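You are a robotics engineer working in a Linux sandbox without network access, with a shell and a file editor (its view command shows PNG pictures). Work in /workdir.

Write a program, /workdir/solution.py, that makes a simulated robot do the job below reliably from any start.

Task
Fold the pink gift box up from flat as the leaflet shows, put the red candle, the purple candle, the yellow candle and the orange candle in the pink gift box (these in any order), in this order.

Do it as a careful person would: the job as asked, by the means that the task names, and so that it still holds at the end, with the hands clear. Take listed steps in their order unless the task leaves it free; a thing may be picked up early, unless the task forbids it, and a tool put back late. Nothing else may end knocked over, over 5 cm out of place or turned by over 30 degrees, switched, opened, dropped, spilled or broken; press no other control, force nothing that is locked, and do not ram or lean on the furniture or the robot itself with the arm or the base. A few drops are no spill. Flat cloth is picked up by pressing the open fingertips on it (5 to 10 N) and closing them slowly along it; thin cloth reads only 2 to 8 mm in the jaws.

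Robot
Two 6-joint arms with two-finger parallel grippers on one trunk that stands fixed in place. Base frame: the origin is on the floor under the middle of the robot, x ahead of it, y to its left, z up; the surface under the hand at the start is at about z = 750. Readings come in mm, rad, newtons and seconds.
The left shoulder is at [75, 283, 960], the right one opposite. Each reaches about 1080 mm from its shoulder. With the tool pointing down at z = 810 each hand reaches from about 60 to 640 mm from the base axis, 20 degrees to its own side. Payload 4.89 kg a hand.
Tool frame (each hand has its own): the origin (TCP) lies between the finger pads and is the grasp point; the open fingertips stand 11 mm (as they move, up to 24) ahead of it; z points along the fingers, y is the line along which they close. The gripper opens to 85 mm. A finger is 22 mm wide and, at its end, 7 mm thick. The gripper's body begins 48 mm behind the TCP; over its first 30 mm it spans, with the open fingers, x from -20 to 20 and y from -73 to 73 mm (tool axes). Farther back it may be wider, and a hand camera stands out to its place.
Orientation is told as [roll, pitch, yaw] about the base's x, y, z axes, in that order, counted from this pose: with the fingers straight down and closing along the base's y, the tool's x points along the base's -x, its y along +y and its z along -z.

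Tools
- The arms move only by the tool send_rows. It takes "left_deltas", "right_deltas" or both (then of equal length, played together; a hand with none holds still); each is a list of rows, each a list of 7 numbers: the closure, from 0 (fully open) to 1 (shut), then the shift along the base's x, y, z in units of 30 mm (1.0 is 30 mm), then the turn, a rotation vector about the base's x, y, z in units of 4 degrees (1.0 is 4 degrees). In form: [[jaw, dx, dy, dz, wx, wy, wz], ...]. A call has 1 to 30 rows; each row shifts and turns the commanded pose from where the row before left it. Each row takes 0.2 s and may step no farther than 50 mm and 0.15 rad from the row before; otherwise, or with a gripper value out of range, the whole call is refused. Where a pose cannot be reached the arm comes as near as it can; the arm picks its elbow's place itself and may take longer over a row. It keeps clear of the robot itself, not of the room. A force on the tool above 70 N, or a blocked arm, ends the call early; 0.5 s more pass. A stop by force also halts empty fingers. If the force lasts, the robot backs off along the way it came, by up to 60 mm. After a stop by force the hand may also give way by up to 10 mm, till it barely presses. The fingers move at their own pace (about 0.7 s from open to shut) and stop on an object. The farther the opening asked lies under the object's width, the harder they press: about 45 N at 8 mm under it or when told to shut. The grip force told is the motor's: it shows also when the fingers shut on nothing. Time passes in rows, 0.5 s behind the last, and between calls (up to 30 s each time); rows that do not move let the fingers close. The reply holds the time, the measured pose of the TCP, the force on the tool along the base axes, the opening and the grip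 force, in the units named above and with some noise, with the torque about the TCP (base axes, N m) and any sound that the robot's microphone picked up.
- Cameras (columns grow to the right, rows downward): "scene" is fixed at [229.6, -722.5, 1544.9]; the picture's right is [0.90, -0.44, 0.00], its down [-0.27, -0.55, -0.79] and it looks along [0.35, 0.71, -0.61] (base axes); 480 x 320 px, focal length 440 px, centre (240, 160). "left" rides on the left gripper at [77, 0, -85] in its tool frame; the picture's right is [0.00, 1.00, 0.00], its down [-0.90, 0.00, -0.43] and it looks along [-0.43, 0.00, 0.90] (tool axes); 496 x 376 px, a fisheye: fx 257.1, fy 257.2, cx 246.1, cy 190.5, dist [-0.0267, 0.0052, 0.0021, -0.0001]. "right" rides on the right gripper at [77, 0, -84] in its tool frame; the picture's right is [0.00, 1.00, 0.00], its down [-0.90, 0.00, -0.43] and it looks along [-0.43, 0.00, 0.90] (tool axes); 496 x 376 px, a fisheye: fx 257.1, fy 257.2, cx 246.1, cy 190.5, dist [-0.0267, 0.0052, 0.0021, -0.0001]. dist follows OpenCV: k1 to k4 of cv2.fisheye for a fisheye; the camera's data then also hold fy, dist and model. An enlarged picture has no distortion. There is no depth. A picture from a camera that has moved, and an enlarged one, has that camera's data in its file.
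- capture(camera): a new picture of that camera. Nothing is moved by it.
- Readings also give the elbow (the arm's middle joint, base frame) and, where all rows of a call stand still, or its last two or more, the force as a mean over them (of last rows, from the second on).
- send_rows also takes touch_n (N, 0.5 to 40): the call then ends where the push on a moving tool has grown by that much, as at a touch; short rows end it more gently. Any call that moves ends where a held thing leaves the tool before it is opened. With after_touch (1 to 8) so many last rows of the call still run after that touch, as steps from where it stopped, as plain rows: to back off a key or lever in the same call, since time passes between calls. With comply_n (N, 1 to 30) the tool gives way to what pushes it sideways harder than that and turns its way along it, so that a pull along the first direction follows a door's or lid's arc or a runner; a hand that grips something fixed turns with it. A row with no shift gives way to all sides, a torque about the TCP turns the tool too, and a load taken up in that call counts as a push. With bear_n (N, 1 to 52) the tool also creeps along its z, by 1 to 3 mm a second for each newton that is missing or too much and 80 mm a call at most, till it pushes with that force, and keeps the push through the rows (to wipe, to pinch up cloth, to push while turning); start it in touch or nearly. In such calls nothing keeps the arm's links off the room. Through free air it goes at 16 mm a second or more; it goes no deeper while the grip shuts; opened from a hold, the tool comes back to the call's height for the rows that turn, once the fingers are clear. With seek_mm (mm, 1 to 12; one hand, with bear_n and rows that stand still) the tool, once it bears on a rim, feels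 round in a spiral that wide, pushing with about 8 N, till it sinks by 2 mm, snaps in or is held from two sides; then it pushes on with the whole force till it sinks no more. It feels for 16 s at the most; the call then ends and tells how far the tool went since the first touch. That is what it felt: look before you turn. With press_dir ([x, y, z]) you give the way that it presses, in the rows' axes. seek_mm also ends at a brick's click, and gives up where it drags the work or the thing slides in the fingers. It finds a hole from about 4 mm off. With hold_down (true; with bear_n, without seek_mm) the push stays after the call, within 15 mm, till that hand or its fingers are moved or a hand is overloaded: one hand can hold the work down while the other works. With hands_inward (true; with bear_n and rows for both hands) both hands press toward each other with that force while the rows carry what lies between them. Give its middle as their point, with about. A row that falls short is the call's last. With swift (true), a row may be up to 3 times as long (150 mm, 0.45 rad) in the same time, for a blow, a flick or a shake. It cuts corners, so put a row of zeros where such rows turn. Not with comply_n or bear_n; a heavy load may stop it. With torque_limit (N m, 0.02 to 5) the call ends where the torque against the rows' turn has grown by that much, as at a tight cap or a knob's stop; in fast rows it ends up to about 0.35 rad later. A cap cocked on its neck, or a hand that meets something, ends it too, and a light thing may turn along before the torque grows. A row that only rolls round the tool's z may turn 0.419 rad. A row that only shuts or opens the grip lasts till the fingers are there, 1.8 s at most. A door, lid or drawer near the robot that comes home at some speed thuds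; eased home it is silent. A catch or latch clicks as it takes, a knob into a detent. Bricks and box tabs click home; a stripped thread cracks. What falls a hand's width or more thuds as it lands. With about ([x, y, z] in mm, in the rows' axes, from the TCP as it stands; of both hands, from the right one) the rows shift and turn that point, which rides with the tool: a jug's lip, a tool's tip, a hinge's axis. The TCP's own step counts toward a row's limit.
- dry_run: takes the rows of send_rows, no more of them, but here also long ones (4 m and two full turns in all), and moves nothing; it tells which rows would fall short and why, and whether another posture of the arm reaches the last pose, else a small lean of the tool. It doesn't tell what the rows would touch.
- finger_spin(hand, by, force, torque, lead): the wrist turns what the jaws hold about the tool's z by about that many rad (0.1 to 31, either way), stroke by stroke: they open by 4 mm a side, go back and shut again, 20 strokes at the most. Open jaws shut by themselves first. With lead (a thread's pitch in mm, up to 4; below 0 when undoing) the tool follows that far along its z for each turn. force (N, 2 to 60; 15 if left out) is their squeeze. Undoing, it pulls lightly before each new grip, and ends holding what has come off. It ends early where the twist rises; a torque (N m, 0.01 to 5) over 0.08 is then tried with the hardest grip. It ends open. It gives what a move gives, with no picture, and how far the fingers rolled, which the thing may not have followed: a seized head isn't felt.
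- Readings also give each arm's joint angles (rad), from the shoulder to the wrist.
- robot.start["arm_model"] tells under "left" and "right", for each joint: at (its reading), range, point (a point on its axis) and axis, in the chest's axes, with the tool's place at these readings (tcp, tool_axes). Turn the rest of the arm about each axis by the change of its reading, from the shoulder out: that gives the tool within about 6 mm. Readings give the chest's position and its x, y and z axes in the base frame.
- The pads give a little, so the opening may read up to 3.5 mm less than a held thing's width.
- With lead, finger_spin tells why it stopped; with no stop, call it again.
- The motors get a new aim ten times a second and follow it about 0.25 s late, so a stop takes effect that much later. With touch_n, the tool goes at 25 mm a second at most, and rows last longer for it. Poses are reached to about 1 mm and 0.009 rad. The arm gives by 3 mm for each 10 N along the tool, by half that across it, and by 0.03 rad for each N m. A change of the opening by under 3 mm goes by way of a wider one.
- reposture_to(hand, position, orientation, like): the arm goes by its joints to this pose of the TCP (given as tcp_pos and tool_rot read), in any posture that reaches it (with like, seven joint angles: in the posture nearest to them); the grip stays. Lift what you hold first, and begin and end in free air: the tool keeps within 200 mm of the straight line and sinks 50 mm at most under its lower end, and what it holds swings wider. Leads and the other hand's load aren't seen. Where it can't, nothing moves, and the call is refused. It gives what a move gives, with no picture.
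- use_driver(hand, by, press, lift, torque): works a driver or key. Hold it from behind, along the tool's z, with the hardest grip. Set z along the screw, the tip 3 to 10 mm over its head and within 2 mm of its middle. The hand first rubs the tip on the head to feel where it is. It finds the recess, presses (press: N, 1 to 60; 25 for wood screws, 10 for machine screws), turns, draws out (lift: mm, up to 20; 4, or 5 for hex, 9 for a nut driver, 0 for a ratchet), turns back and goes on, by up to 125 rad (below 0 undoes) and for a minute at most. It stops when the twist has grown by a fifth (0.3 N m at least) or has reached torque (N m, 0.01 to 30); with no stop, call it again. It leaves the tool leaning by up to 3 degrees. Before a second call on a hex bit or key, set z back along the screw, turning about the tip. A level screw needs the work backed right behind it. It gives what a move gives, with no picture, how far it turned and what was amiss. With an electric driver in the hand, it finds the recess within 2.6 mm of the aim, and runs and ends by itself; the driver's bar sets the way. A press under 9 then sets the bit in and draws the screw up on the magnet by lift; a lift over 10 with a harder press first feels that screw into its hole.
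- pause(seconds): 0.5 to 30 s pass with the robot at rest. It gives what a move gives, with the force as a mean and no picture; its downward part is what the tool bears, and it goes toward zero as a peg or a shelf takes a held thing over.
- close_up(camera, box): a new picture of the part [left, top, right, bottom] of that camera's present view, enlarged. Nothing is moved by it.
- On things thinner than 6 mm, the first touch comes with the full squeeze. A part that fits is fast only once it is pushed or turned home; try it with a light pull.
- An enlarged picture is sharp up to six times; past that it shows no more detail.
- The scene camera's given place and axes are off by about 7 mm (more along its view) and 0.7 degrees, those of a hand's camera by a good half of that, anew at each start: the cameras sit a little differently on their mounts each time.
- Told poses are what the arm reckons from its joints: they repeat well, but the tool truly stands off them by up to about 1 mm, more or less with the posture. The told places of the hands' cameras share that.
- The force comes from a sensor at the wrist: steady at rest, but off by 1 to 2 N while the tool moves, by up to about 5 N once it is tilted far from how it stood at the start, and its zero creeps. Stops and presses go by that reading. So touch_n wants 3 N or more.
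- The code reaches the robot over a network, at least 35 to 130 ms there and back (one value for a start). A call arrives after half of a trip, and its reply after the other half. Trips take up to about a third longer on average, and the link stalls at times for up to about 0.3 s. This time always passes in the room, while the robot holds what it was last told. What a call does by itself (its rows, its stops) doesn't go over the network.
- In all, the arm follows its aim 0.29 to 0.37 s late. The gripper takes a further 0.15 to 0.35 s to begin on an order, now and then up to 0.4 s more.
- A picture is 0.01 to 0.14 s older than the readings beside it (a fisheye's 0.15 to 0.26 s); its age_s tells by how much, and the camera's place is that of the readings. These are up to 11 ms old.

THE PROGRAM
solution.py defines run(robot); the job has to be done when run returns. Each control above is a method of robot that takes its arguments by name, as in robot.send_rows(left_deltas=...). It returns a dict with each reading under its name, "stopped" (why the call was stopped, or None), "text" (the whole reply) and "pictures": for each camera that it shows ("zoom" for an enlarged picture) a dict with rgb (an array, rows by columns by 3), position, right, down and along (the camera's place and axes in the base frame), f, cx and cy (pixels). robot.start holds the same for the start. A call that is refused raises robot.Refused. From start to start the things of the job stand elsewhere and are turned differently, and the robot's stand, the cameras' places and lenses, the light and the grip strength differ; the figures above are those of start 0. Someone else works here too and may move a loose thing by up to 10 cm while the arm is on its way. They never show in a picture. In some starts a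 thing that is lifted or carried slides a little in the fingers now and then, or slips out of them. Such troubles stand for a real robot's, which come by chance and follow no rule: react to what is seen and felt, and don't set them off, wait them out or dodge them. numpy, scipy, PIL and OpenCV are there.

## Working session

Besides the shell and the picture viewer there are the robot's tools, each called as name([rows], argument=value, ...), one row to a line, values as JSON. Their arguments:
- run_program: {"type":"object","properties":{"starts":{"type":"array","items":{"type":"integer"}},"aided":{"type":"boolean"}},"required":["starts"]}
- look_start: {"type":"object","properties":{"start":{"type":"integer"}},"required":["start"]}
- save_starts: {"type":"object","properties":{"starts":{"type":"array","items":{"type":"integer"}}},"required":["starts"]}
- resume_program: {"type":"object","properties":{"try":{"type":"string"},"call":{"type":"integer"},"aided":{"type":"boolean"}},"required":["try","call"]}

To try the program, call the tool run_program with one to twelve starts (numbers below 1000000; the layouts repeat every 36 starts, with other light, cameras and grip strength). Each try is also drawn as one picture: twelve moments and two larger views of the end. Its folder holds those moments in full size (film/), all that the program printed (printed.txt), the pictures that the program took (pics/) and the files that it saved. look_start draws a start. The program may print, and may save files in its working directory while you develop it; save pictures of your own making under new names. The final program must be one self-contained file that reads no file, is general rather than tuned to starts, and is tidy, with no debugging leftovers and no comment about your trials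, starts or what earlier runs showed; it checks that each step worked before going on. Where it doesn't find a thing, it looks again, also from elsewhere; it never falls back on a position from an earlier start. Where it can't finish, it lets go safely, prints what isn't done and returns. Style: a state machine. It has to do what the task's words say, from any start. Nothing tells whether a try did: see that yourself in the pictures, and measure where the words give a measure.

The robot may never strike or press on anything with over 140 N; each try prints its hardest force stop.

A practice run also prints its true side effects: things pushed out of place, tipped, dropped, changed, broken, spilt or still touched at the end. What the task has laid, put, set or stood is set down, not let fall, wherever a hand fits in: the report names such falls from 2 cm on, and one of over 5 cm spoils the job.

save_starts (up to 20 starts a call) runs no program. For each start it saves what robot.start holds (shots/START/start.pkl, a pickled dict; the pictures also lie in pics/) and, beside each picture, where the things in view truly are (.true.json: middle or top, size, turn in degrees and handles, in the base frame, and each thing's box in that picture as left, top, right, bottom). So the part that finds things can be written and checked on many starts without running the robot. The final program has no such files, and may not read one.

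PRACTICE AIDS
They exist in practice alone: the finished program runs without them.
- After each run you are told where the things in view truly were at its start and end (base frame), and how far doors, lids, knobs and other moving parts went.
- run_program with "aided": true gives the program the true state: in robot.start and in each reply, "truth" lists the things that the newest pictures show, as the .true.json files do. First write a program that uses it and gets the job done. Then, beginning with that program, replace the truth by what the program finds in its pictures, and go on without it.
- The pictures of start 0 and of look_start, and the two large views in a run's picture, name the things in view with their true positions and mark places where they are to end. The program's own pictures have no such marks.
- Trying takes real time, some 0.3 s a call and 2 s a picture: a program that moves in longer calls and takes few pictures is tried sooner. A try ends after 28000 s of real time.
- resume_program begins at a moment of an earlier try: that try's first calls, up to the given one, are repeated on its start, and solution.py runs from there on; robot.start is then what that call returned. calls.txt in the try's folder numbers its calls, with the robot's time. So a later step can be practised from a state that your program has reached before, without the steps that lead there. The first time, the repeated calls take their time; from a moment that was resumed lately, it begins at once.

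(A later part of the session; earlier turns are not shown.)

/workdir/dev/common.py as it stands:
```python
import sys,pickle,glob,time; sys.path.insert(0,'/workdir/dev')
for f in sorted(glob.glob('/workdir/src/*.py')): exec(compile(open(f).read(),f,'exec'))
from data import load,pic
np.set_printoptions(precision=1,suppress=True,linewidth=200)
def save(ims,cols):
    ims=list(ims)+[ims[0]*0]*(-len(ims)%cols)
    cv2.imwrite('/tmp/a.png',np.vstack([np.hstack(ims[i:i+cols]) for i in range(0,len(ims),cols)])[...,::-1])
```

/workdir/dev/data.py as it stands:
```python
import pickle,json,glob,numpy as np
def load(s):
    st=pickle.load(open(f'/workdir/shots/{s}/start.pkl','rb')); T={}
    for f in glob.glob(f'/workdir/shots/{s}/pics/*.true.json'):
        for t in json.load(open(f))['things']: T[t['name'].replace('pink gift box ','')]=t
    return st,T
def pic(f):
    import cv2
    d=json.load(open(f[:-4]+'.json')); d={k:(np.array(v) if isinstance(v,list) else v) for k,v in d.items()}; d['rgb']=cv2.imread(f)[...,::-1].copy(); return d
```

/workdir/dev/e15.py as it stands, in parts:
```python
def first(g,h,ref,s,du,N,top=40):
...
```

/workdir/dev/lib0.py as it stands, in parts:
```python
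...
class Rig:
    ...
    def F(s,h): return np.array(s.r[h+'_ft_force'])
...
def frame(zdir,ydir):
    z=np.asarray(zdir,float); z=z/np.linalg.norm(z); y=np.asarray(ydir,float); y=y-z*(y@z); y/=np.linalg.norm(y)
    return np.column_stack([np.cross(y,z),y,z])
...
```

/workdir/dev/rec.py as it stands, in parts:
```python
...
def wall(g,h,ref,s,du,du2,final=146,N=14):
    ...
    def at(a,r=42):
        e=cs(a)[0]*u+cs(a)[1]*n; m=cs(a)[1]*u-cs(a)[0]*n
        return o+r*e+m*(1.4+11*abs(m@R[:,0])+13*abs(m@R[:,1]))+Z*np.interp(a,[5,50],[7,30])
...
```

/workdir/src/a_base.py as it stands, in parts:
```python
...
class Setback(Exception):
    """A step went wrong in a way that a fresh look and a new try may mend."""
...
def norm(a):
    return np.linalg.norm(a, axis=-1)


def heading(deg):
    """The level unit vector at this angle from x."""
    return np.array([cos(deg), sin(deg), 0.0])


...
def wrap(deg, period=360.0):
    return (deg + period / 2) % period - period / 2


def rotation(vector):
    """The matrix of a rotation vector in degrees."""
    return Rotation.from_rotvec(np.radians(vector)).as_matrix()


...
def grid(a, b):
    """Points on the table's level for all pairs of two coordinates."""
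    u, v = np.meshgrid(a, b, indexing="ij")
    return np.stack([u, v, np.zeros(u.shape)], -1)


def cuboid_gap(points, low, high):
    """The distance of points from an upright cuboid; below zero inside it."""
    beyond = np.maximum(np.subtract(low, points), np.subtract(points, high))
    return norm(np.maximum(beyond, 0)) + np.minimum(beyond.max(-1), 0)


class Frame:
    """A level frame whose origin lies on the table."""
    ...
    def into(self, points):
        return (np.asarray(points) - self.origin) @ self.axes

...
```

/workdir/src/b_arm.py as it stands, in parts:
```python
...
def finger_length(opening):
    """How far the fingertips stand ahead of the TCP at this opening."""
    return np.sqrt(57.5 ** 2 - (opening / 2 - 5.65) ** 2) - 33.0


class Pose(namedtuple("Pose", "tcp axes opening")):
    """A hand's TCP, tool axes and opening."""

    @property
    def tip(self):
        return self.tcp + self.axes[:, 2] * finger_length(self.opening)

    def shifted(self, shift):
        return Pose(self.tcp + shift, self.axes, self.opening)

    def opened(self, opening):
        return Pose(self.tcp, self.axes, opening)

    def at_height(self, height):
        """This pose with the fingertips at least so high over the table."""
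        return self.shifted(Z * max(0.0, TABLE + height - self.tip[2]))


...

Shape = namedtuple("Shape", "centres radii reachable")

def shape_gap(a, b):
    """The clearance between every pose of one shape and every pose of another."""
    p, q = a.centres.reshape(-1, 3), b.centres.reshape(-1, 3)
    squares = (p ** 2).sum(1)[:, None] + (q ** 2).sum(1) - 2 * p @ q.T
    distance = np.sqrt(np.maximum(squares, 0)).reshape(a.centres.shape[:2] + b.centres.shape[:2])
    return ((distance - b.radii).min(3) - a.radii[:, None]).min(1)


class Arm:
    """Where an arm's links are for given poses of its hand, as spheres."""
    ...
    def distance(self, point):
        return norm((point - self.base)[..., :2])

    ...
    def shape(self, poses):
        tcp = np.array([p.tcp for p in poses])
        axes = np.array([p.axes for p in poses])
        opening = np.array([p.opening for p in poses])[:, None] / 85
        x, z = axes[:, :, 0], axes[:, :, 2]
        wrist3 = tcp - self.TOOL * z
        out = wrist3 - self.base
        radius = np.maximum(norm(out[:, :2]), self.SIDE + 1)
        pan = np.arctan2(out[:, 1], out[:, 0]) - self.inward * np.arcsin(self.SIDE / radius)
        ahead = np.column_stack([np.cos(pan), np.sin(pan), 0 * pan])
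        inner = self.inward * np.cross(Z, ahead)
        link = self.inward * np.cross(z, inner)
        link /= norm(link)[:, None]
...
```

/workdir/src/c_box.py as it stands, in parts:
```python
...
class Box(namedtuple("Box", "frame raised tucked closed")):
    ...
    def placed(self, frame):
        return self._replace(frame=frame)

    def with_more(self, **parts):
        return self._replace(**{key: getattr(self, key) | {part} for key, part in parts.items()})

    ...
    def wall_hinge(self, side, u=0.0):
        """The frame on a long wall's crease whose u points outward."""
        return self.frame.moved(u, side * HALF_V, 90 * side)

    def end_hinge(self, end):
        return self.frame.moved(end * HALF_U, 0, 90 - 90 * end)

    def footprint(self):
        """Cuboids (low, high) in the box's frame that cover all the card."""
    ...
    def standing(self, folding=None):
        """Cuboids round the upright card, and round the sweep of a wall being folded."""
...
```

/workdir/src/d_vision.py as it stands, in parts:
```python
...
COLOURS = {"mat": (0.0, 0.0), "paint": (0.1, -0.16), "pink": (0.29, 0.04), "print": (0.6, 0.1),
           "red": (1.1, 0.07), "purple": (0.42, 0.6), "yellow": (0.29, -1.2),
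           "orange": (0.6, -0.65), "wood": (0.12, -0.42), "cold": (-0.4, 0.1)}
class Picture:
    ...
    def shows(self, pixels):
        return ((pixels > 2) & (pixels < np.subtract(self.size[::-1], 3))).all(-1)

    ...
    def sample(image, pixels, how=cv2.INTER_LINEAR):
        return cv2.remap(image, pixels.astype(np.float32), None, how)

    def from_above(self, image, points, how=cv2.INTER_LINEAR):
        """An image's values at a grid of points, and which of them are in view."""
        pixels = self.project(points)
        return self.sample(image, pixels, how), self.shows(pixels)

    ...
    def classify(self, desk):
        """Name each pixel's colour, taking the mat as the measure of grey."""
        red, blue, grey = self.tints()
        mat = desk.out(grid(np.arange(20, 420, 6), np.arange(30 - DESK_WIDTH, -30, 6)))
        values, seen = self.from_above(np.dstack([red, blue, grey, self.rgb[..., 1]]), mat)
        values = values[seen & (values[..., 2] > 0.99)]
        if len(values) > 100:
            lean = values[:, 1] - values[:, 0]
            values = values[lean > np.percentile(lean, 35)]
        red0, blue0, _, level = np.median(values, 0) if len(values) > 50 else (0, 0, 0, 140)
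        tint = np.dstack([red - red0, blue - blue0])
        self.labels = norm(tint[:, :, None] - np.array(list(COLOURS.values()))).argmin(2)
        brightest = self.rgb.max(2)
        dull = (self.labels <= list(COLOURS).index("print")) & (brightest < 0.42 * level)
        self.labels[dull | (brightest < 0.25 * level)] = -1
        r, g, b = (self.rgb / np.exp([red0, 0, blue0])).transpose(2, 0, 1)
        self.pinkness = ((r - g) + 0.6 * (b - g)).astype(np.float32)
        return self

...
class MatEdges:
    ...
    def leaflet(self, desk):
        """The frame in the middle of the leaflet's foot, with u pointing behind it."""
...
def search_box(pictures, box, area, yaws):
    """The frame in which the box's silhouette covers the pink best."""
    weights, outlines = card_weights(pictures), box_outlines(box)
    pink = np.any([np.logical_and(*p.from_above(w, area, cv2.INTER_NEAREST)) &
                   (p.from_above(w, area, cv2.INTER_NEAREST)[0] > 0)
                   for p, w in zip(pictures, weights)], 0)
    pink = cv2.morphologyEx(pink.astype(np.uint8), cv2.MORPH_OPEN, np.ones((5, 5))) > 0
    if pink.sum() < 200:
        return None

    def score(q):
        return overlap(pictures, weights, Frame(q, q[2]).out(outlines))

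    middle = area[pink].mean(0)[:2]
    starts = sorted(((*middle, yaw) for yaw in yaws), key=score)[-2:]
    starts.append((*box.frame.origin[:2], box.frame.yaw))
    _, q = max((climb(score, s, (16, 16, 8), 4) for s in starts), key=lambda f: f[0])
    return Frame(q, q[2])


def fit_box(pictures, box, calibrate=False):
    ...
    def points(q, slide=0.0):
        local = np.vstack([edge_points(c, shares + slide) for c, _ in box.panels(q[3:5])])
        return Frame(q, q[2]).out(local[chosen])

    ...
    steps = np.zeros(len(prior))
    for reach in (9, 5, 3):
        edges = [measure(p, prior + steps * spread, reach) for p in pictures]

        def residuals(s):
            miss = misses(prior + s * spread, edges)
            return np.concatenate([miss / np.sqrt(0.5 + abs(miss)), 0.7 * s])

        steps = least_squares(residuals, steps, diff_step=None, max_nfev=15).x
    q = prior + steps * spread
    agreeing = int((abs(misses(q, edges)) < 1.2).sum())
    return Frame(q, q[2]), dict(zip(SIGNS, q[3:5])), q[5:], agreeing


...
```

```bash
cd /workdir; python - <<'E'
p='src/b_arm.py'; s=open(p).read()
a=s.index("class Pose("); b=s.index("Shape = namedtuple")
s=s[:a]+'''def tool_axes(camera, lean):
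    """Fingers down, the camera at this bearing, the hand leaning toward the camera."""
    c, s, cl, sl = np.broadcast_arrays(cos(camera), sin(camera), cos(lean), sin(lean))
    rows = ((cl * c, s, -sl * c), (cl * s, -c, -sl * s), (-sl, 0 * c, -cl))
    return np.stack([np.stack(row, -1) for row in rows], -2)


def along_fingers(camera, lean):
    return -sin(lean) * heading(camera) - cos(lean) * Z


class Pose(namedtuple("Pose", "tcp camera lean opening")):
    """A hand's TCP, its camera's bearing, its lean toward the camera and its opening."""

    @property
    def axes(self):
        return tool_axes(self.camera, self.lean)

    @property
    def tip(self):
        return self.tcp + along_fingers(self.camera, self.lean) * finger_length(self.opening)

    def shifted(self, shift):
        return self._replace(tcp=self.tcp + shift)

    def opened(self, opening):
        return self._replace(opening=opening)

    def at_height(self, height):
        """This pose with the fingertips at least so high over the table."""
        return self.shifted(Z * max(0.0, TABLE + height - self.tip[2]))


def fingertips(point, camera, opening=0.0, lean=0.0):
    """The pose that puts the middle between the fingertips at a point."""
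    return Pose(point - along_fingers(camera, lean) * finger_length(opening), camera, lean, opening)


def swing(start, end):
    """Poses at even steps from one to another; the camera turns by the bearings' difference."""
    shift, turn, lean = end.tcp - start.tcp, end.camera - start.camera, end.lean - start.lean
    count = int(max(norm(shift) / 38, np.hypot(turn, lean) / 7.9)) + 1
    return [Pose(start.tcp + s * shift, start.camera + s * turn, start.lean + s * lean, end.opening)
            for s in np.arange(1, count + 1) / count]


'''+s[b:]
s=s.replace('''        tcp = np.array([p.tcp for p in poses])
        axes = np.array([p.axes for p in poses])
        opening = np.array([p.opening for p in poses])[:, None] / 85
''','''        tcp, camera, lean, opening = map(np.array, zip(*poses))
        axes, opening = tool_axes(camera, lean), opening[:, None] / 85
''')
open(p,'w').write(s)
p='src/d_vision.py'; s=open(p).read()
s=s.replace('''        self.labels[dull | (brightest < 0.25 * level)] = -1
''','''        self.labels[dull | (brightest < 0.25 * level)] = -1
        glare = (self.rgb[..., 0] > 243) & (self.labels < list(COLOURS).index("pink"))
        self.labels[glare] = -1
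''')
s=s.replace('''    pink = np.any([np.logical_and(*p.from_above(w, area, cv2.INTER_NEAREST)) &
                   (p.from_above(w, area, cv2.INTER_NEAREST)[0] > 0)
                   for p, w in zip(pictures, weights)], 0)
    pink = cv2.morphologyEx(pink.astype(np.uint8), cv2.MORPH_OPEN, np.ones((5, 5))) > 0
''','''    pink = sum(np.multiply(*p.from_above(w, area)) for p, w in zip(pictures, weights)) > 0.5
    pink = cv2.morphologyEx(pink.astype(np.uint8), cv2.MORPH_OPEN, np.ones((5, 5))) > 0
''').replace(", diff_step=None","")
s=s.replace('''    def from_above(self, image, points, how=cv2.INTER_LINEAR):''','''    def from_above(self, image, points):''').replace("return self.sample(image, pixels, how), self.shows(pixels)","return self.sample(image, pixels), self.shows(pixels)")
open(p,'w').write(s)
E
cat > src/e_paths.py <<'E'
# ------------------------------------------------------------------ the worker's strokes

HALF_FINGER, FINGER_DEPTH = 11.0, 13.0
HOVER = 80.0
STIFFNESS = 3.1


def beside(hinge, x, z, camera):
    """Shut fingers whose narrow side is at (x, z) from a crease, facing it."""
    return fingertips(hinge.at(x + HALF_FINGER, 0, z), camera)


def wall_upright(hinge, camera):
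    """From under a long wall's raised edge, push the wall upright."""
    poses = [beside(hinge, 56, 1.5, camera)]
    for angle in (*range(14, 30, 4), *range(32, 60, 6), *range(62, 91, 7)):
        edge = WALL - np.interp(angle, (30, 60), (3.5, 0))
        below = np.interp(angle, (45, 90), (12, 18)) - CARD / 2
        poses.append(beside(hinge, edge * cos(angle) + CARD / 2 * sin(angle),
                            edge * sin(angle) - below, camera))
    return poses


def wall_over(hinge, camera, angles, off=CARD / 2):
    """Follow a long wall's outside while it bends in past upright."""
    return [beside(hinge, 40 * cos(a) + off * sin(a),
                   CARD / 2 + 40 * sin(a) - off * cos(a) - np.interp(a, (90, 130), (3, 0.5)), camera)
            for a in angles]


def ear_sweep(box, end, side, camera, angles):
    """Follow an ear's outside as it swings in; at 0 it is in line with its wall."""
    poses = []
    for a in angles:
        off = CARD / 2 + HALF_FINGER * abs(cos(a)) + FINGER_DEPTH * abs(sin(a))
        u, v = EAR_U + 42 * cos(a) + off * sin(a), HALF_V - 42 * sin(a) + off * cos(a)
        poses.append(fingertips(box.frame.at(end * u, side * v, np.interp(a, (5, 50), (7, 30))), camera))
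    return poses


def wall_nudge(box, end, side, camera):
    """Set a long wall upright again after its ear has pulled it outward."""
    hinge = box.wall_hinge(side, 60 * end)
    return [beside(hinge, x, z, camera) for x, z in ((19, HOVER), (19, 35), (-5, 35))]


def flap_upright(hinge, camera):
    """From under the flap's raised edge, curl it and then swing it up."""
    curl = [(56.4 + 53 * cos(a), 53 * sin(a) - 12) for a in range(16, 57, 5)]
    rise = [(98.4 * cos(a), 98.4 * sin(a) - 14) for a in range(32, 65, 4)]
    return [beside(hinge, x, z, camera) for x, z in [(116, 3)] + curl + rise]


def astride(hinge, x, z, opening, camera):
    """Fingers across a crease, with the inner finger's pad at (x, z) from it."""
    return fingertips(hinge.at(x + opening / 2, 0, z), camera, opening)


def flap_regrip(hinge, camera, twist):
    """Keep the flap up while the hand turns by a quarter and opens."""
    turning = [fingertips(hinge.at(43 + HALF_FINGER * cos(a) + FINGER_DEPTH * sin(a), 0, 74.5),
                          camera + twist * a / 90) for a in range(6, 91, 6)]
    return turning + [astride(hinge, 56, 74.5, w, camera + twist) for w in range(4, 41, 4)]


def flap_over(hinge, camera):
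    """Roll the inner wall over the ears and down with the inner finger."""
    way = ((40, 78, 40), (24, 82, 40), (8, 83, 40), (-8, 80, 40), (-20, 72, 40), (-26, 62, 40),
           (-27, 54, 40), (-27, 44, 36), (-27, 36, 32), (-28, 24, 34), (-28, 14, 33), (-27, 6, 31))
    return [astride(hinge, *step, camera) for step in way]


def wall_grip(box, side, camera, opening=0.0):
    """Fingers on both sides of a long wall; `camera` counts from the box's u."""
    return fingertips(box.frame.at(0, side * (HALF_V + 1), 32), box.frame.yaw + camera, opening)


def pin_pose(point, camera, lean):
    """Shut fingers that lean and touch the card at a point."""
    return fingertips(point + (CARD + HALF_FINGER * sin(lean)) * Z, camera, lean=lean)


def candle_grip(foot, camera, lean, opening):
    """The pads about the middle of a candle whose foot is at this point."""
    return Pose(foot + 24 * Z - 9.5 * along_fingers(camera, lean), camera, lean, opening)


E
cat > src/f_plan.py <<'E'
# ------------------------------------------------------------------ planning

AMPLE = 22.0
UNREACHABLE = -60.0

Stance = namedtuple("Stance", "clearance part pin choices shapes")
Plan = namedtuple("Plan", "way grip stance after")
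Transfer = namedtuple("Transfer", "score arm grip goal")


class Room:
    """What stands round the work, and how much room it leaves an arm."""

    def __init__(self, desk, leaflet):
        self.desk, self.leaflet = desk, leaflet
        self.candles = {}

    def area(self):
        """A grid on the part of the desk where the box and the candles can be."""
        return self.desk.out(grid(np.arange(-120, 560, 4), np.arange(-DESK_WIDTH - 100, 40, 4)))

    def furniture_gap(self, points):
        """The distance of points from the wall, the leaflet and the things beside the desk."""
        local = self.desk.into(points)
        sheet = self.leaflet.into(points) @ rotation(LEAFLET_LEAN * Y)
        half = LEAFLET_WIDTH / 2 + 10
        return np.min([-local[..., 1],
                       cuboid_gap(sheet, (0, -half, -200), (300, half, LEAFLET_LENGTH)),
                       cuboid_gap(local, (-20, -1500, -99), (900, -DESK_WIDTH - 110, 110)),
                       cuboid_gap(local, (450, -1500, -99), (900, -560, 60))], 0)

    def clearance(self, shape, box=None, folding=None, candles=()):
        """For each pose the least gap; fingers may come nearer to card and candles."""
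        gaps = [self.furniture_gap(shape.centres) + 4]
        if box is not None:
            gaps.append(box.gap(box.standing(folding), shape.centres) + 12)
        gaps += [candle_gap(shape.centres, foot) + 12 for foot in candles]
        table = (shape.centres[..., 2] - TABLE - shape.radii)[:, 2 * len(Arm.FINGER):].min(1)
        gap = np.minimum((np.min(gaps, 0) - shape.radii).min(1), table)
        return np.where(shape.reachable, np.minimum(gap, AMPLE), UNREACHABLE)


def candle_gap(points, foot):
    aside = norm((points - foot)[..., :2]) - CANDLE_R
    above = points[..., 2] - foot[..., 2] - CANDLE_H
    return np.hypot(np.maximum(aside, 0), np.maximum(above, 0)) + np.minimum(np.maximum(aside, above), 0)


def into_places(places, points):
    """Points in each of many frames that are given as rows (x, y, yaw)."""
    c, s = cos(places[..., 2:]), sin(places[..., 2:])
    dx, dy = points[:, 0] - places[..., :1], points[:, 1] - places[..., 1:2]
    return np.stack([c * dx + s * dy, c * dy - s * dx, 0 * dx], -1)


def out_of_places(places, points):
    c, s = cos(places[..., 2:]), sin(places[..., 2:])
    x = places[..., :1] + c * points[:, 0] - s * points[:, 1]
    y = places[..., 1:2] + s * points[:, 0] + c * points[:, 1]
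    return np.stack([x, y, TABLE + 0 * x], -1)


def sweep_gap(box, way, points):
    """How near the card comes to each point while the box passes these places."""
    local = into_places(way, points)
    return np.min([cuboid_gap(local, (*low[:2], -99), (*high[:2], 99))
                   for low, high in box.footprint()], 0).min(-2)


def place_of(frame):
    return np.array([*frame.origin[:2], frame.yaw])


class Planner:
    """Chooses where the box lies and how the hands stand, for the most clearance."""

    def __init__(self, room, worker, holder):
        self.room, self.worker, self.holder = room, worker, holder

    # -------------------------------------------------------------- the two hands on the box

    def pins(self, box, spots, cameras, folding=None):
        """The holder's poses that fit, with their shape and clearance."""
        pins = [pin_pose(box.frame.at(*spot), camera, lean)
                for spot, camera, lean in product(spots, cameras, (20, 27, 35))
                if self.room.desk.into(box.frame.at(*spot))[0] > 40]
        if not pins:
            return []
        gap = np.minimum(self.room.clearance(self.holder.shape(pins), box, folding),
                         self.room.clearance(self.holder.shape([p.at_height(HOVER) for p in pins])))
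        return [(pin, g - 0.02 * pin.lean) for pin, g in zip(pins, gap) if g > 4]

    def option_gaps(self, pin_shape, options):
        """The clearance of each of the worker's options (lists of poses) for each pin."""
        table = np.full((len(pin_shape.centres), len(options)), UNREACHABLE)
        for i, poses in enumerate(options):
            shape = self.worker.shape(poses)
            own = self.room.clearance(shape).min()
            if own > 0 and self.room.desk.into(poses[0].tip)[0] > -250:
                table[:, i] = np.minimum(shape_gap(pin_shape, shape).min(1), own)
        return table

    def on_table(self, point):
        return self.room.desk.into(point)[0] > 12

    def wall_stance(self, box, side):
        home = self.holder.home(box.frame.origin)
        spots = [(u, side * v) for u in (-60, -30, 0, 30, 60) for v in (-8, 6)]
        pins = self.pins(box, spots, home + np.array([0, 15, -15, 35, -35, 60, -60]), side)
        if not pins:
            return None
        pin_shape = self.holder.shape([pin for pin, _ in pins])
        pin_u = box.frame.into([pin.tip for pin, _ in pins])[:, :1]
        us = np.array([-60, -45, -30, -15, 0, 15, 30, 45, 60])
        hinges = [box.wall_hinge(side, u) for u in us]
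        stances = []
        for camera in (hinges[0].yaw, hinges[0].yaw + 180):
            lifts = [[beside(h, x, z, camera) for x, z in ((60, 0), (60, HOVER), (32, 33))]
                     for h in hinges]
            bends = [wall_upright(h, camera)[::7] + wall_over(h, camera, (90, 120, 156))
                     + [beside(h, 5, HOVER, camera)] for h in hinges]
            # The first push has to pass near the pin, or the box turns about it.
            lever = abs(us - pin_u)
            lift = self.option_gaps(pin_shape, lifts) - 0.05 * lever - 3 * np.maximum(lever - 32, 0)
            lift[:, [not self.on_table(poses[0].tip) for poses in lifts]] = UNREACHABLE
            bend = self.option_gaps(pin_shape, bends) - 0.02 * abs(us)
            gaps = np.array([lift.max(1), bend.max(1), [g for _, g in pins]])
            total = gaps.min(0) + 0.05 * (gaps.mean(0) - gaps.min(0))
            best = total.argmax()
            i, j = lift[best].argmax(), bend[best].argmax()
            pin = pins[best][0]
            stances.append(Stance(total[best], ("wall", side), pin, (camera, us[i], us[j]),
                                  (self.holder.shape([pin]), self.worker.shape(lifts[i] + bends[j]))))
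        return max(stances, key=lambda s: s.clearance)

    def end_stance(self, box, end):
        hinge = box.end_hinge(end)
        if not self.on_table(hinge.at(FLAP + 10)):
            return None
        spots = [(-end * u, v) for u in (15, 30, 45) for v in (0, -15, 15)]
        pins = self.pins(box, spots, hinge.yaw + 180 + np.array([0, 15, -15, 30, -30, 45, -45]))
        if not pins:
            return None
        across = (hinge.yaw + 90, hinge.yaw - 90)
        parts = [{camera: ear_sweep(box, end, side, camera, (-40, 20, 90, 150))
                  + [p.at_height(HOVER) for p in ear_sweep(box, end, side, camera, (-40, 90))]
                  + wall_nudge(box, end, side, camera)
                  for camera in across} for side in SIGNS]
        parts.append({(camera, twist): [beside(hinge, FLAP + 7, z, camera) for z in (0, HOVER)]
                      + flap_upright(hinge, camera)[6::6] + flap_regrip(hinge, camera, twist)[:15:3]
                      + flap_over(hinge, camera + twist)[1::3] + flap_over(hinge, camera + twist)[-1:]
                      for camera in (hinge.yaw, hinge.yaw + 180) for twist in (90, -90)})
        pin_shape = self.holder.shape([pin for pin, _ in pins])
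        tables = [self.option_gaps(pin_shape, list(part.values())) for part in parts]
        gaps = np.array([table.max(1) for table in tables] + [[g for _, g in pins]])
        total = gaps.min(0) + 0.05 * (gaps.mean(0) - gaps.min(0))
        best = total.argmax()
        choices = [list(part)[table[best].argmax()] for part, table in zip(parts, tables)]
        poses = [pose for part, choice in zip(parts, choices) for pose in part[choice]]
        pin = pins[best][0]
        return Stance(total[best], ("end", end), pin, choices,
                      (self.holder.shape([pin]), self.worker.shape(poses)))

    def stance(self, box):
        """The best way to make the next fold with the box where it is."""
        if len(box.raised) < 2:
            stances = [self.wall_stance(box, side) for side in SIGNS if side not in box.raised]
        else:
            stances = [self.end_stance(box, end) for end in self.open_ends(box)]
        return max(filter(None, stances), key=lambda s: s.clearance, default=None)

    @staticmethod
    def open_ends(box):
        """The ends that may be next; one that was begun comes first."""
        ends = [end for end in SIGNS if end not in box.closed]
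        return [end for end in ends if any(e == end for e, _ in box.tucked)] or ends

    # -------------------------------------------------------------- moving the box

    def promising(self, box, places):
        """A quick test of places: the hands reach, and the edge to lift is free."""
        centres = out_of_places(places, np.zeros((1, 3)))[:, 0]
        if len(box.raised) < 2:
            edges = [(0, side * (HALF_V + WALL + 18), 0) for side in SIGNS if side not in box.raised]
        else:
            edges = [(end * (HALF_U + FLAP + 18), 0, 0) for end in self.open_ends(box)]
        edges = out_of_places(places, np.array(edges))
        away = (self.holder.distance(edges) - self.holder.distance(centres)[:, None]) \
            / norm(edges - centres[:, None])
        free = ((self.room.furniture_gap(edges) > 25) & (self.worker.distance(edges) < 890)
                & (self.room.desk.into(edges)[..., 0] > 12) & (away > (0.6 if len(box.raised) > 1 else -2)))
        return free.any(1) & (self.holder.distance(centres) < 1075)

    def ways(self, box):
        """Ways to move the box, as rows of places, and what each costs."""
        desk, here = self.room.desk, place_of(box.frame)
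        centres = desk.out(grid(np.arange(95, 300, 20), np.arange(-520, -210, 25))).reshape(-1, 3)
        turns = np.arange(-210, 211, 10) if box.raised else [0]
        changes = np.array([(*(c[:2] - here[:2]), turn) for c in centres for turn in turns])
        changes = changes[self.promising(box, here + changes)]
        steady = np.linspace(0, 1, 17)
        early, late = np.minimum(2 * steady, 1), np.maximum(2 * steady - 1, 0)
        timings = ((steady, steady), (early, late), (late, early)) if box.raised else ((steady, steady),)
        ways = np.concatenate([here + changes[:, None] * np.column_stack([shift, shift, turn])
                               for shift, turn in timings])
        changes = ways[:, -1] - here
        cost = 60 + (0.4 if box.raised else 1.2) * norm(changes[:, :2]) + 0.3 * abs(changes[:, 2])
        corners = out_of_places(ways, box.corners())
        gap = np.minimum(-self.room.leaflet.into(corners)[..., 0], -desk.into(corners)[..., 1]).min(2)
        cost += 8 * np.maximum(30 - gap[:, 4:].min(1), 0)
        cost += 2 * np.maximum(125 - desk.into(out_of_places(ways[:, -1], np.zeros((1, 3))))[:, 0, 0], 0)
        candles = np.array(list(self.room.candles.values())).reshape(-1, 3)
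        cost += 70 * (sweep_gap(box, ways, candles) < CANDLE_R + 10).sum(1)
        usable = gap.min(1) > np.minimum(gap[:, 0] - 1, 12)
        order = np.argsort(cost[usable])
        return ways[usable][order], cost[usable][order]

    def drag_grip(self, box, way):
        """The best wall and camera side for moving the box along a way."""
        options = []
        for side, camera in product(box.raised, (0, 180)):
            poses = [wall_grip(box.placed(Frame(p, p[2])), side, camera, 40) for p in way]
            poses += [poses[0].at_height(HOVER), poses[-1].at_height(HOVER)]
            options.append((self.room.clearance(self.worker.shape(poses)).min(), (side, camera)))
        return max(options, default=(AMPLE, None))

    def next_fold(self, box):
        """Where to put the box for its next fold, how to get it there and how to stand."""
        def shortfall(clearance):
            return 14 * (AMPLE - 3 - min(clearance, AMPLE - 3)) + (1e4 if clearance < 4 else 0)

        stance = self.stance(box)
        best, least = (place_of(box.frame)[None], None, stance), shortfall(stance.clearance if stance else 0)
        tried = {}
        for way, cost in zip(*self.ways(box)) if least > 60 else ():
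            if cost >= least or len(tried) > 120:
                break
            clearance, grip = self.drag_grip(box, way)
            if cost + shortfall(clearance) >= least:
                continue
            key = tuple(np.round(way[-1] % (1e5, 1e5, 360)))
            if key not in tried:
                tried[key] = self.stance(box.placed(Frame(way[-1], way[-1, 2])))
            stance = tried[key]
            if stance and cost + shortfall(min(clearance, stance.clearance)) < least:
                best, least = (way, grip, stance), cost + shortfall(min(clearance, stance.clearance))
        if least >= 1e4:
            return None
        way, _, stance = best
        after = box.placed(Frame(way[-1], way[-1, 2]))
        kind, sign = stance.part
        if kind == "wall":
            after = after.with_more(raised=sign)
        else:
            after = after.with_more(closed=sign).with_more(tucked=(sign, 1)).with_more(tucked=(sign, -1))
        return Plan(*best, after)

    def all_folds(self, box):
        """The box and its plan before each fold that is left, as far as one is found."""
        steps = []
        while len(box.closed) < 2:
            plan = self.next_fold(box)
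            if plan is None:
                break
            steps.append((box, plan))
            box = plan.after
        return steps

    @staticmethod
    def room_for_candles(box, plan, feet):
        """How far candles at these places keep from the card and the hands during a plan."""
        gaps = [sweep_gap(box, plan.way, feet) - CANDLE_R]
        for shape in plan.stance.shapes:
            low = shape.centres[..., 2] - shape.radii < TABLE + CANDLE_H + 20
            radii = np.broadcast_to(shape.radii, low.shape)[low]
            gaps.append((candle_gap(shape.centres[low], feet[:, None]) - radii).min(1) - 4)
        return np.min(gaps, 0)

    # -------------------------------------------------------------- candles

    def grip_scores(self, arm, poses, box, candles, other):
        """The clearance of each pose, both down at the table and over it."""
        gaps = []
        for shape in (arm.shape(poses), arm.shape([p.shifted(35 * Z) for p in poses]),
                      arm.shape([p.shifted(HOVER * Z) for p in poses])):
            gaps += [self.room.clearance(shape, box, candles=candles), shape_gap(shape, other)[:, 0] - 15]
        return np.min(gaps, 0)

    def transfer(self, colour, box, goals, merits, resting):
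        """The best hand, grip and goal for carrying a candle to one of several places."""
        foot = self.room.candles[colour]
        others = [f for name, f in self.room.candles.items() if name != colour]
        options = []
        for arm, other in ((self.worker, self.holder), (self.holder, self.worker)):
            rest = other.shape([resting[other.name]])
            for lean in (0, 15, -15, 30, -30, 42, -42, 50, -50):
                cost = 0.12 * abs(lean) + (arm is self.holder)
                if options and AMPLE + max(merits) - cost < max(o.score for o in options):
                    break
                turns = np.arange(-165, 166, 15)
                grips = [candle_grip(foot, arm.home(foot) + t, lean, 72) for t in turns]
                taking = self.grip_scores(arm, grips, box, others, rest) - 0.008 * abs(turns)
                if taking.max() < 9:
                    continue
                sets = [candle_grip(g, arm.home(g) + t, lean, 58) for g in goals for t in turns]
                setting = self.grip_scores(arm, sets, box, others, rest) - 0.004 * np.tile(abs(turns), len(goals))
                scores = np.minimum(setting, taking.max()) + np.repeat(merits, len(turns)) - cost
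                scores[setting < 9] = -np.inf
                if scores.max() > -np.inf:
                    options.append(Transfer(scores.max(), arm, grips[taking.argmax()], sets[scores.argmax()]))
        return max(options, key=lambda o: o.score, default=None)

    def parking(self, colour, box, steps):
        """Free places on the desk for a candle, and how good each is."""
        desk, foot = self.room.desk, self.room.candles[colour]
        spots = desk.out(grid(np.arange(45, 440, 22), np.arange(45 - DESK_WIDTH, -50, 22))).reshape(-1, 3)
        free = [self.room.furniture_gap(spots) - 25, sweep_gap(box, place_of(box.frame)[None], spots) - 30]
        free += [norm(spots - f) - 70 for name, f in self.room.candles.items() if name != colour]
        free += [self.room_for_candles(*step, spots) for step in steps[:1]]
        free = np.min(free, 0)
        later = np.min([free] + [self.room_for_candles(*step, spots) for step in steps[1:]], 0)
        merits = (0.5 * np.clip(later, 0, 35) - 0.012 * norm(spots - foot)
                  - 0.12 * np.maximum(self.worker.distance(spots) - 860, 0))
        order = [i for i in np.argsort(-merits) if free[i] > 14]
        chosen = []
        for i in order:
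            if len(chosen) < 24 and all(norm(spots[i] - spots[j]) > 40 for j in chosen):
                chosen.append(i)
        return spots[chosen], merits[chosen]

    def seats(self, colour, box):
        """Free places in the box for a candle, and how good each is."""
        corners = np.array([(u, v, CARD) for u, v in product((-39, 39), (-29, 29))])
        spots = box.frame.out(np.vstack([corners + (du, dv, 0) for du in (0, -8, 8) for dv in (0, -5, 5)]))
        merits = -0.3 * norm(box.frame.into(spots) - np.tile(corners, (9, 1)))
        free = np.min([norm((spots - f)[:, :2]) for name, f in self.room.candles.items() if name != colour]
                      + [np.full(len(spots), 99.0)], 0) - 2 * CANDLE_R
        merits += np.minimum(free, 9) + 0.002 * self.worker.distance(spots)
        return spots[free > 3], merits[free > 3]

    # -------------------------------------------------------------- getting about

    def resting_pose(self, arm):
        """A pose near the arm's base that leaves the desk to the other arm."""
        poses = [Pose(arm.base + radius * heading(angle) + 60 * Z, angle + 180, 0, 0)
                 for radius in (330, 380, 430) for angle in arm.inward * np.arange(-40, 50, 10)]
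        shape = arm.shape(poses)
        room = (self.room.furniture_gap(shape.centres) - shape.radii).min(1)
        away = norm((shape.centres[:, :26] - self.room.desk.at(170, -DESK_WIDTH / 2))[..., :2]).min(1)
        return poses[np.argmax(np.minimum(away, 520) + 10 * np.minimum(room, 40) + 1e3 * shape.reachable)]

    def free_gaps(self, arm, poses, other):
        shape = arm.shape(poses)
        return np.minimum(self.room.clearance(shape), shape_gap(shape, other).min(1))

    def view(self, arm, point, cameras, height, other):
        """A pose from which the hand's camera looks down on a point."""
        offsets = [0 * X] + [r * heading(a) for r in (50, 100, 160) for a in range(0, 360, 45)]
        options = [(fingertips(point + offset + height * Z - 15 * heading(camera), camera),
                    0.04 * norm(offset) + 0.5 * i)
                   for i, camera in enumerate(cameras) for offset in offsets]
        gaps = self.free_gaps(arm, [pose for pose, _ in options], other)
        return options[np.argmax(gaps - [cost for _, cost in options])][0]

    def route(self, arm, start, goal, other):
        """Poses from one free pose to another that keep clear of the room and the other arm."""
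        needed = min(self.free_gaps(arm, [start, goal], other).min() - 2, AMPLE - 4)
        turn = wrap(goal.camera - start.camera)
        offsets = [0 * X] + [r * heading(a) for r in (90, 200) for a in range(0, 360, 45)]
        vias = [start.tcp + share * (goal.tcp - start.tcp) + offset + rise * Z
                for share, offset, rise in product((0.5, 0, 1), offsets, (0, 110))]
        options = [(norm(via - start.tcp) + norm(goal.tcp - via) + 2 * abs(turn) + 60 * abs(share - 0.5),
                    via, turn, share)
                   for via, turn, share in product(vias, (turn, turn - 360 * np.sign(turn)), (0.5, 0, 1))]
        best, most = None, min(needed, 2.0)
        for _, via, turn, share in sorted(options, key=lambda o: o[0]):
            middle = Pose(via, start.camera + share * turn, start.lean + share * (goal.lean - start.lean),
                          goal.opening)
            poses = swing(start, middle) + swing(middle, goal._replace(camera=start.camera + turn))
            clearance = self.free_gaps(arm, poses, other).min()
            if clearance >= needed:
                return poses
            if clearance > most:
                best, most = poses, clearance
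        if best is None:
            raise Setback("no free way for the %s arm" % arm.name)
        return best


E
cat > /tmp/p1.py <<'E'
exec(open('/workdir/dev/common.py').read())
D=pickle.load(open('dev/rooms.pkl','rb'))
def setup(s):
    st,T=load(s); F=Frame(*D[s][:2]); L=Frame(*D[s][2:]); room=Room(F,L)
    room.candles={c:np.array([*T[c+' candle']['centre'][:2],TABLE]) for c in CANDLES}
    arms=sorted((Arm(h,st) for h in HANDS),key=lambda a:a.distance(F.at(170,-370))); bt=T['pink gift box']
    return Planner(room,*arms),Box(Frame(bt['centre'],bt['yaw']),frozenset(),frozenset(),frozenset())
if __name__=='__main__':
  for s in (map(int,sys.argv[1:]) if sys.argv[1:] else range(36)):
    P,b=setup(s); t=time.time(); steps=P.all_folds(b); F=P.room.desk; o=''
    feet=np.array(list(P.room.candles.values())); blocked=np.zeros(4,bool)
    for bx,pl in steps:
        w=pl.way; c=F.into([*w[-1,:2],0]); bl=P.room_for_candles(bx,pl,feet)<8
        o+=' | %s%+d %s c%.0f l%d'%(pl.stance.part[0][0],pl.stance.part[1],'stay' if len(w)==1 else '(%d,%d) d%d t%d'%(c[0],c[1],norm(w[-1,:2]-w[0,:2]),w[-1,2]-w[0,2]),pl.stance.clearance,pl.stance.pin.lean); blocked|=bl
    print(s,P.worker.name[0],len(steps),o,blocked*1,'%.0fs'%(time.time()-t),flush=True)
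E
time python /tmp/p1.py 0 1 2 3
```

```text
0 l 4  | w+1 stay c22 l20 | w-1 stay c22 l20 | e-1 (155,-420) d71 t0 c22 l20 | e+1 (155,-395) d25 t70 c21 l27 [1 1 0 0] 18s
1 r 4  | w+1 stay c21 l35 | w-1 stay c13 l27 | e+1 stay c21 l35 | e-1 (215,-345) d8 t-70 c21 l35 [1 1 0 0] 1s
2 r 4  | w+1 (155,-345) d110 t0 c21 l35 | w-1 (155,-345) d0 t60 c20 l35 | e+1 stay c21 l27 | e-1 (155,-345) d0 t180 c21 l35 [0 1 0 0] 2s
3 l 4  | w+1 stay c21 l35 | w-1 stay c21 l20 | e-1 (155,-370) d9 t-30 c22 l20 | e+1 (155,-370) d0 t140 c21 l27 [0 1 0 0] 8s
real	0m30.838s
user	0m51.397s
sys	0m4.762s
```

```bash
cd /workdir; export OMP_NUM_THREADS=1 OPENBLAS_NUM_THREADS=1; (python /tmp/p1.py $(seq 4 19) > /tmp/o1 &  python /tmp/p1.py $(seq 20 35) > /tmp/o2; wait); cat /tmp/o1 /tmp/o2
```

```text
4 r 4  | w-1 (175,-395) d68 t0 c21 l27 | w+1 (175,-395) d0 t40 c19 l35 | e-1 stay c21 l27 | e+1 (175,-395) d0 t-120 c21 l35 [0 0 0 0] 3s
5 l 4  | w-1 stay c22 l20 | w+1 stay c20 l20 | e-1 (155,-320) d45 t50 c21 l27 | e+1 (155,-420) d100 t-70 c22 l20 [0 1 0 0] 17s
6 l 4  | w-1 stay c22 l20 | w+1 stay c21 l35 | e-1 (235,-345) d40 t-50 c12 l20 | e+1 (215,-345) d20 t140 c21 l27 [1 1 0 0] 19s
7 r 4  | w-1 stay c21 l27 | w+1 (194,-270) d41 t-30 c21 l35 | e+1 stay c21 l27 | e-1 (194,-270) d0 t100 c22 l20 [0 0 0 0] 6s
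8 r 4  | w+1 (254,-370) d15 t0 c21 l35 | w-1 (234,-370) d20 t30 c18 l35 | e+1 stay c21 l27 | e-1 (214,-370) d20 t-90 c21 l35 [1 0 0 0] 5s
9 l 4  | w-1 stay c22 l20 | w+1 stay c20 l35 | e-1 stay c15 l20 | e+1 (175,-370) d26 t130 c21 l27 [0 0 0 0] 3s
10 l 4  | w+1 stay c22 l20 | w-1 stay c20 l20 | e-1 stay c22 l20 | e+1 (195,-420) d14 t50 c21 l27 [0 0 0 0] 3s
11 r 4  | w-1 stay c22 l20 | w+1 (175,-345) d3 t20 c19 l20 | e-1 stay c22 l20 | e+1 (175,-345) d0 t-70 c21 l35 [0 0 0 0] 3s
12 r 4  | w-1 stay c21 l35 | w+1 (234,-370) d9 t10 c20 l27 | e-1 stay c21 l27 | e+1 (234,-395) d25 t-120 c21 l27 [0 0 0 0] 1s
13 r 4  | w-1 stay c21 l35 | w+1 stay c14 l35 | e-1 stay c21 l35 | e+1 (214,-420) d52 t-80 c21 l35 [0 0 0 0] 1s
14 r 4  | w-1 stay c21 l27 | w+1 (175,-419) d38 t20 c21 l27 | e-1 stay c22 l20 | e+1 (175,-419) d0 t-70 c21 l27 [0 1 0 0] 6s
15 l 4  | w-1 stay c21 l35 | w+1 stay c21 l20 | e+1 stay c15 l20 | e-1 (135,-420) d109 t60 c21 l27 [0 0 0 0] 3s
16 l 4  | w+1 stay c22 l20 | w-1 stay c21 l35 | e+1 (155,-345) d44 t-40 c22 l20 | e-1 (155,-345) d0 t170 c21 l27 [0 0 0 0] 15s
17 r 4  | w+1 stay c22 l20 | w-1 (155,-319) d13 t30 c21 l20 | e+1 stay c22 l20 | e-1 (134,-320) d20 t-130 c21 l27 [0 0 1 0] 4s
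18 l 4  | w+1 stay c21 l27 | w-1 stay c20 l35 | e+1 (255,-395) d98 t-20 c19 l20 | e-1 (255,-395) d0 t-180 c19 l20 [1 1 0 1] 16s
19 l 4  | w+1 stay c22 l20 | w-1 stay c21 l35 | e+1 stay c22 l20 | e-1 (195,-470) d15 t-140 c22 l20 [0 0 0 1] 2s
20 r 4  | w+1 (215,-419) d12 t0 c21 l35 | w-1 (215,-419) d0 t50 c20 l27 | e+1 stay c21 l35 | e-1 (194,-395) d32 t-120 c21 l35 [0 0 1 0] 3s
21 r 4  | w-1 stay c22 l20 | w+1 (155,-345) d8 t30 c20 l27 | e-1 stay c22 l20 | e+1 (155,-345) d0 t-60 c21 l27 [0 0 0 0] 8s
22 l 4  | w-1 stay c21 l35 | w+1 (195,-320) d4 t-20 c20 l35 | e+1 (195,-370) d50 t-30 c22 l20 | e-1 (195,-370) d0 t-180 c22 l20 [0 0 0 0] 13s
23 r 4  | w-1 stay c22 l20 | w+1 stay c21 l35 | e+1 stay c22 l20 | e-1 (194,-420) d5 t-110 c21 l35 [0 0 0 0] 1s
24 r 4  | w-1 stay c21 l27 | w+1 (155,-345) d13 t50 c21 l20 | e-1 stay c22 l20 | e+1 (135,-345) d20 t-80 c21 l35 [0 0 0 0] 6s
25 r 4  | w-1 stay c21 l27 | w+1 stay c21 l27 | e+1 stay c22 l20 | e-1 (174,-370) d2 t-100 c21 l35 [0 0 0 0] 1s
26 r 4  | w-1 stay c21 l35 | w+1 stay c19 l35 | e-1 stay c21 l35 | e+1 (195,-419) d83 t-90 c21 l35 [0 0 0 0] 1s
27 l 4  | w+1 stay c22 l20 | w-1 (135,-420) d19 t10 c21 l20 | e-1 stay c22 l20 | e+1 (135,-420) d0 t60 c21 l27 [0 0 0 1] 4s
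28 l 4  | w-1 stay c17 l35 | w+1 (155,-295) d20 t40 c19 l35 | e-1 (155,-320) d25 t-10 c21 l27 | e+1 (155,-320) d0 t170 c21 l27 [1 0 0 0] 14s
29 r 4  | w+1 (214,-395) d76 t0 c21 l35 | w-1 stay c15 l27 | e+1 stay c21 l35 | e-1 (214,-395) d0 t-90 c21 l27 [0 0 0 1] 1s
30 r 4  | w+1 stay c21 l35 | w-1 (194,-345) d45 t40 c20 l20 | e+1 stay c22 l20 | e-1 (194,-345) d0 t-80 c21 l35 [0 0 0 0] 10s
31 l 4  | w-1 stay c22 l20 | w+1 stay c22 l20 | e+1 (175,-395) d13 t0 c22 l20 | e-1 (175,-395) d0 t-180 c22 l20 [0 0 0 0] 3s
32 r 4  | w+1 stay c22 l20 | w-1 (175,-345) d3 t40 c21 l27 | e+1 stay c22 l20 | e-1 (175,-345) d0 t-110 c21 l27 [0 0 0 0] 7s
33 r 4  | w+1 (195,-345) d21 t0 c21 l35 | w-1 (195,-345) d0 t-60 c20 l35 | e-1 (195,-345) d0 t-30 c22 l20 | e+1 (174,-320) d32 t130 c21 l35 [1 0 0 1] 5s
34 l 4  | w+1 stay c22 l20 | w-1 stay c16 l35 | e+1 (275,-445) d35 t0 c22 l20 | e-1 (115,-370) d176 t80 c21 l35 [0 0 1 1] 7s
35 l 4  | w+1 stay c22 l20 | w-1 stay c21 l27 | e+1 stay c15 l20 | e-1 (155,-370) d47 t120 c21 l35 [0 0 0 0] 5s
```

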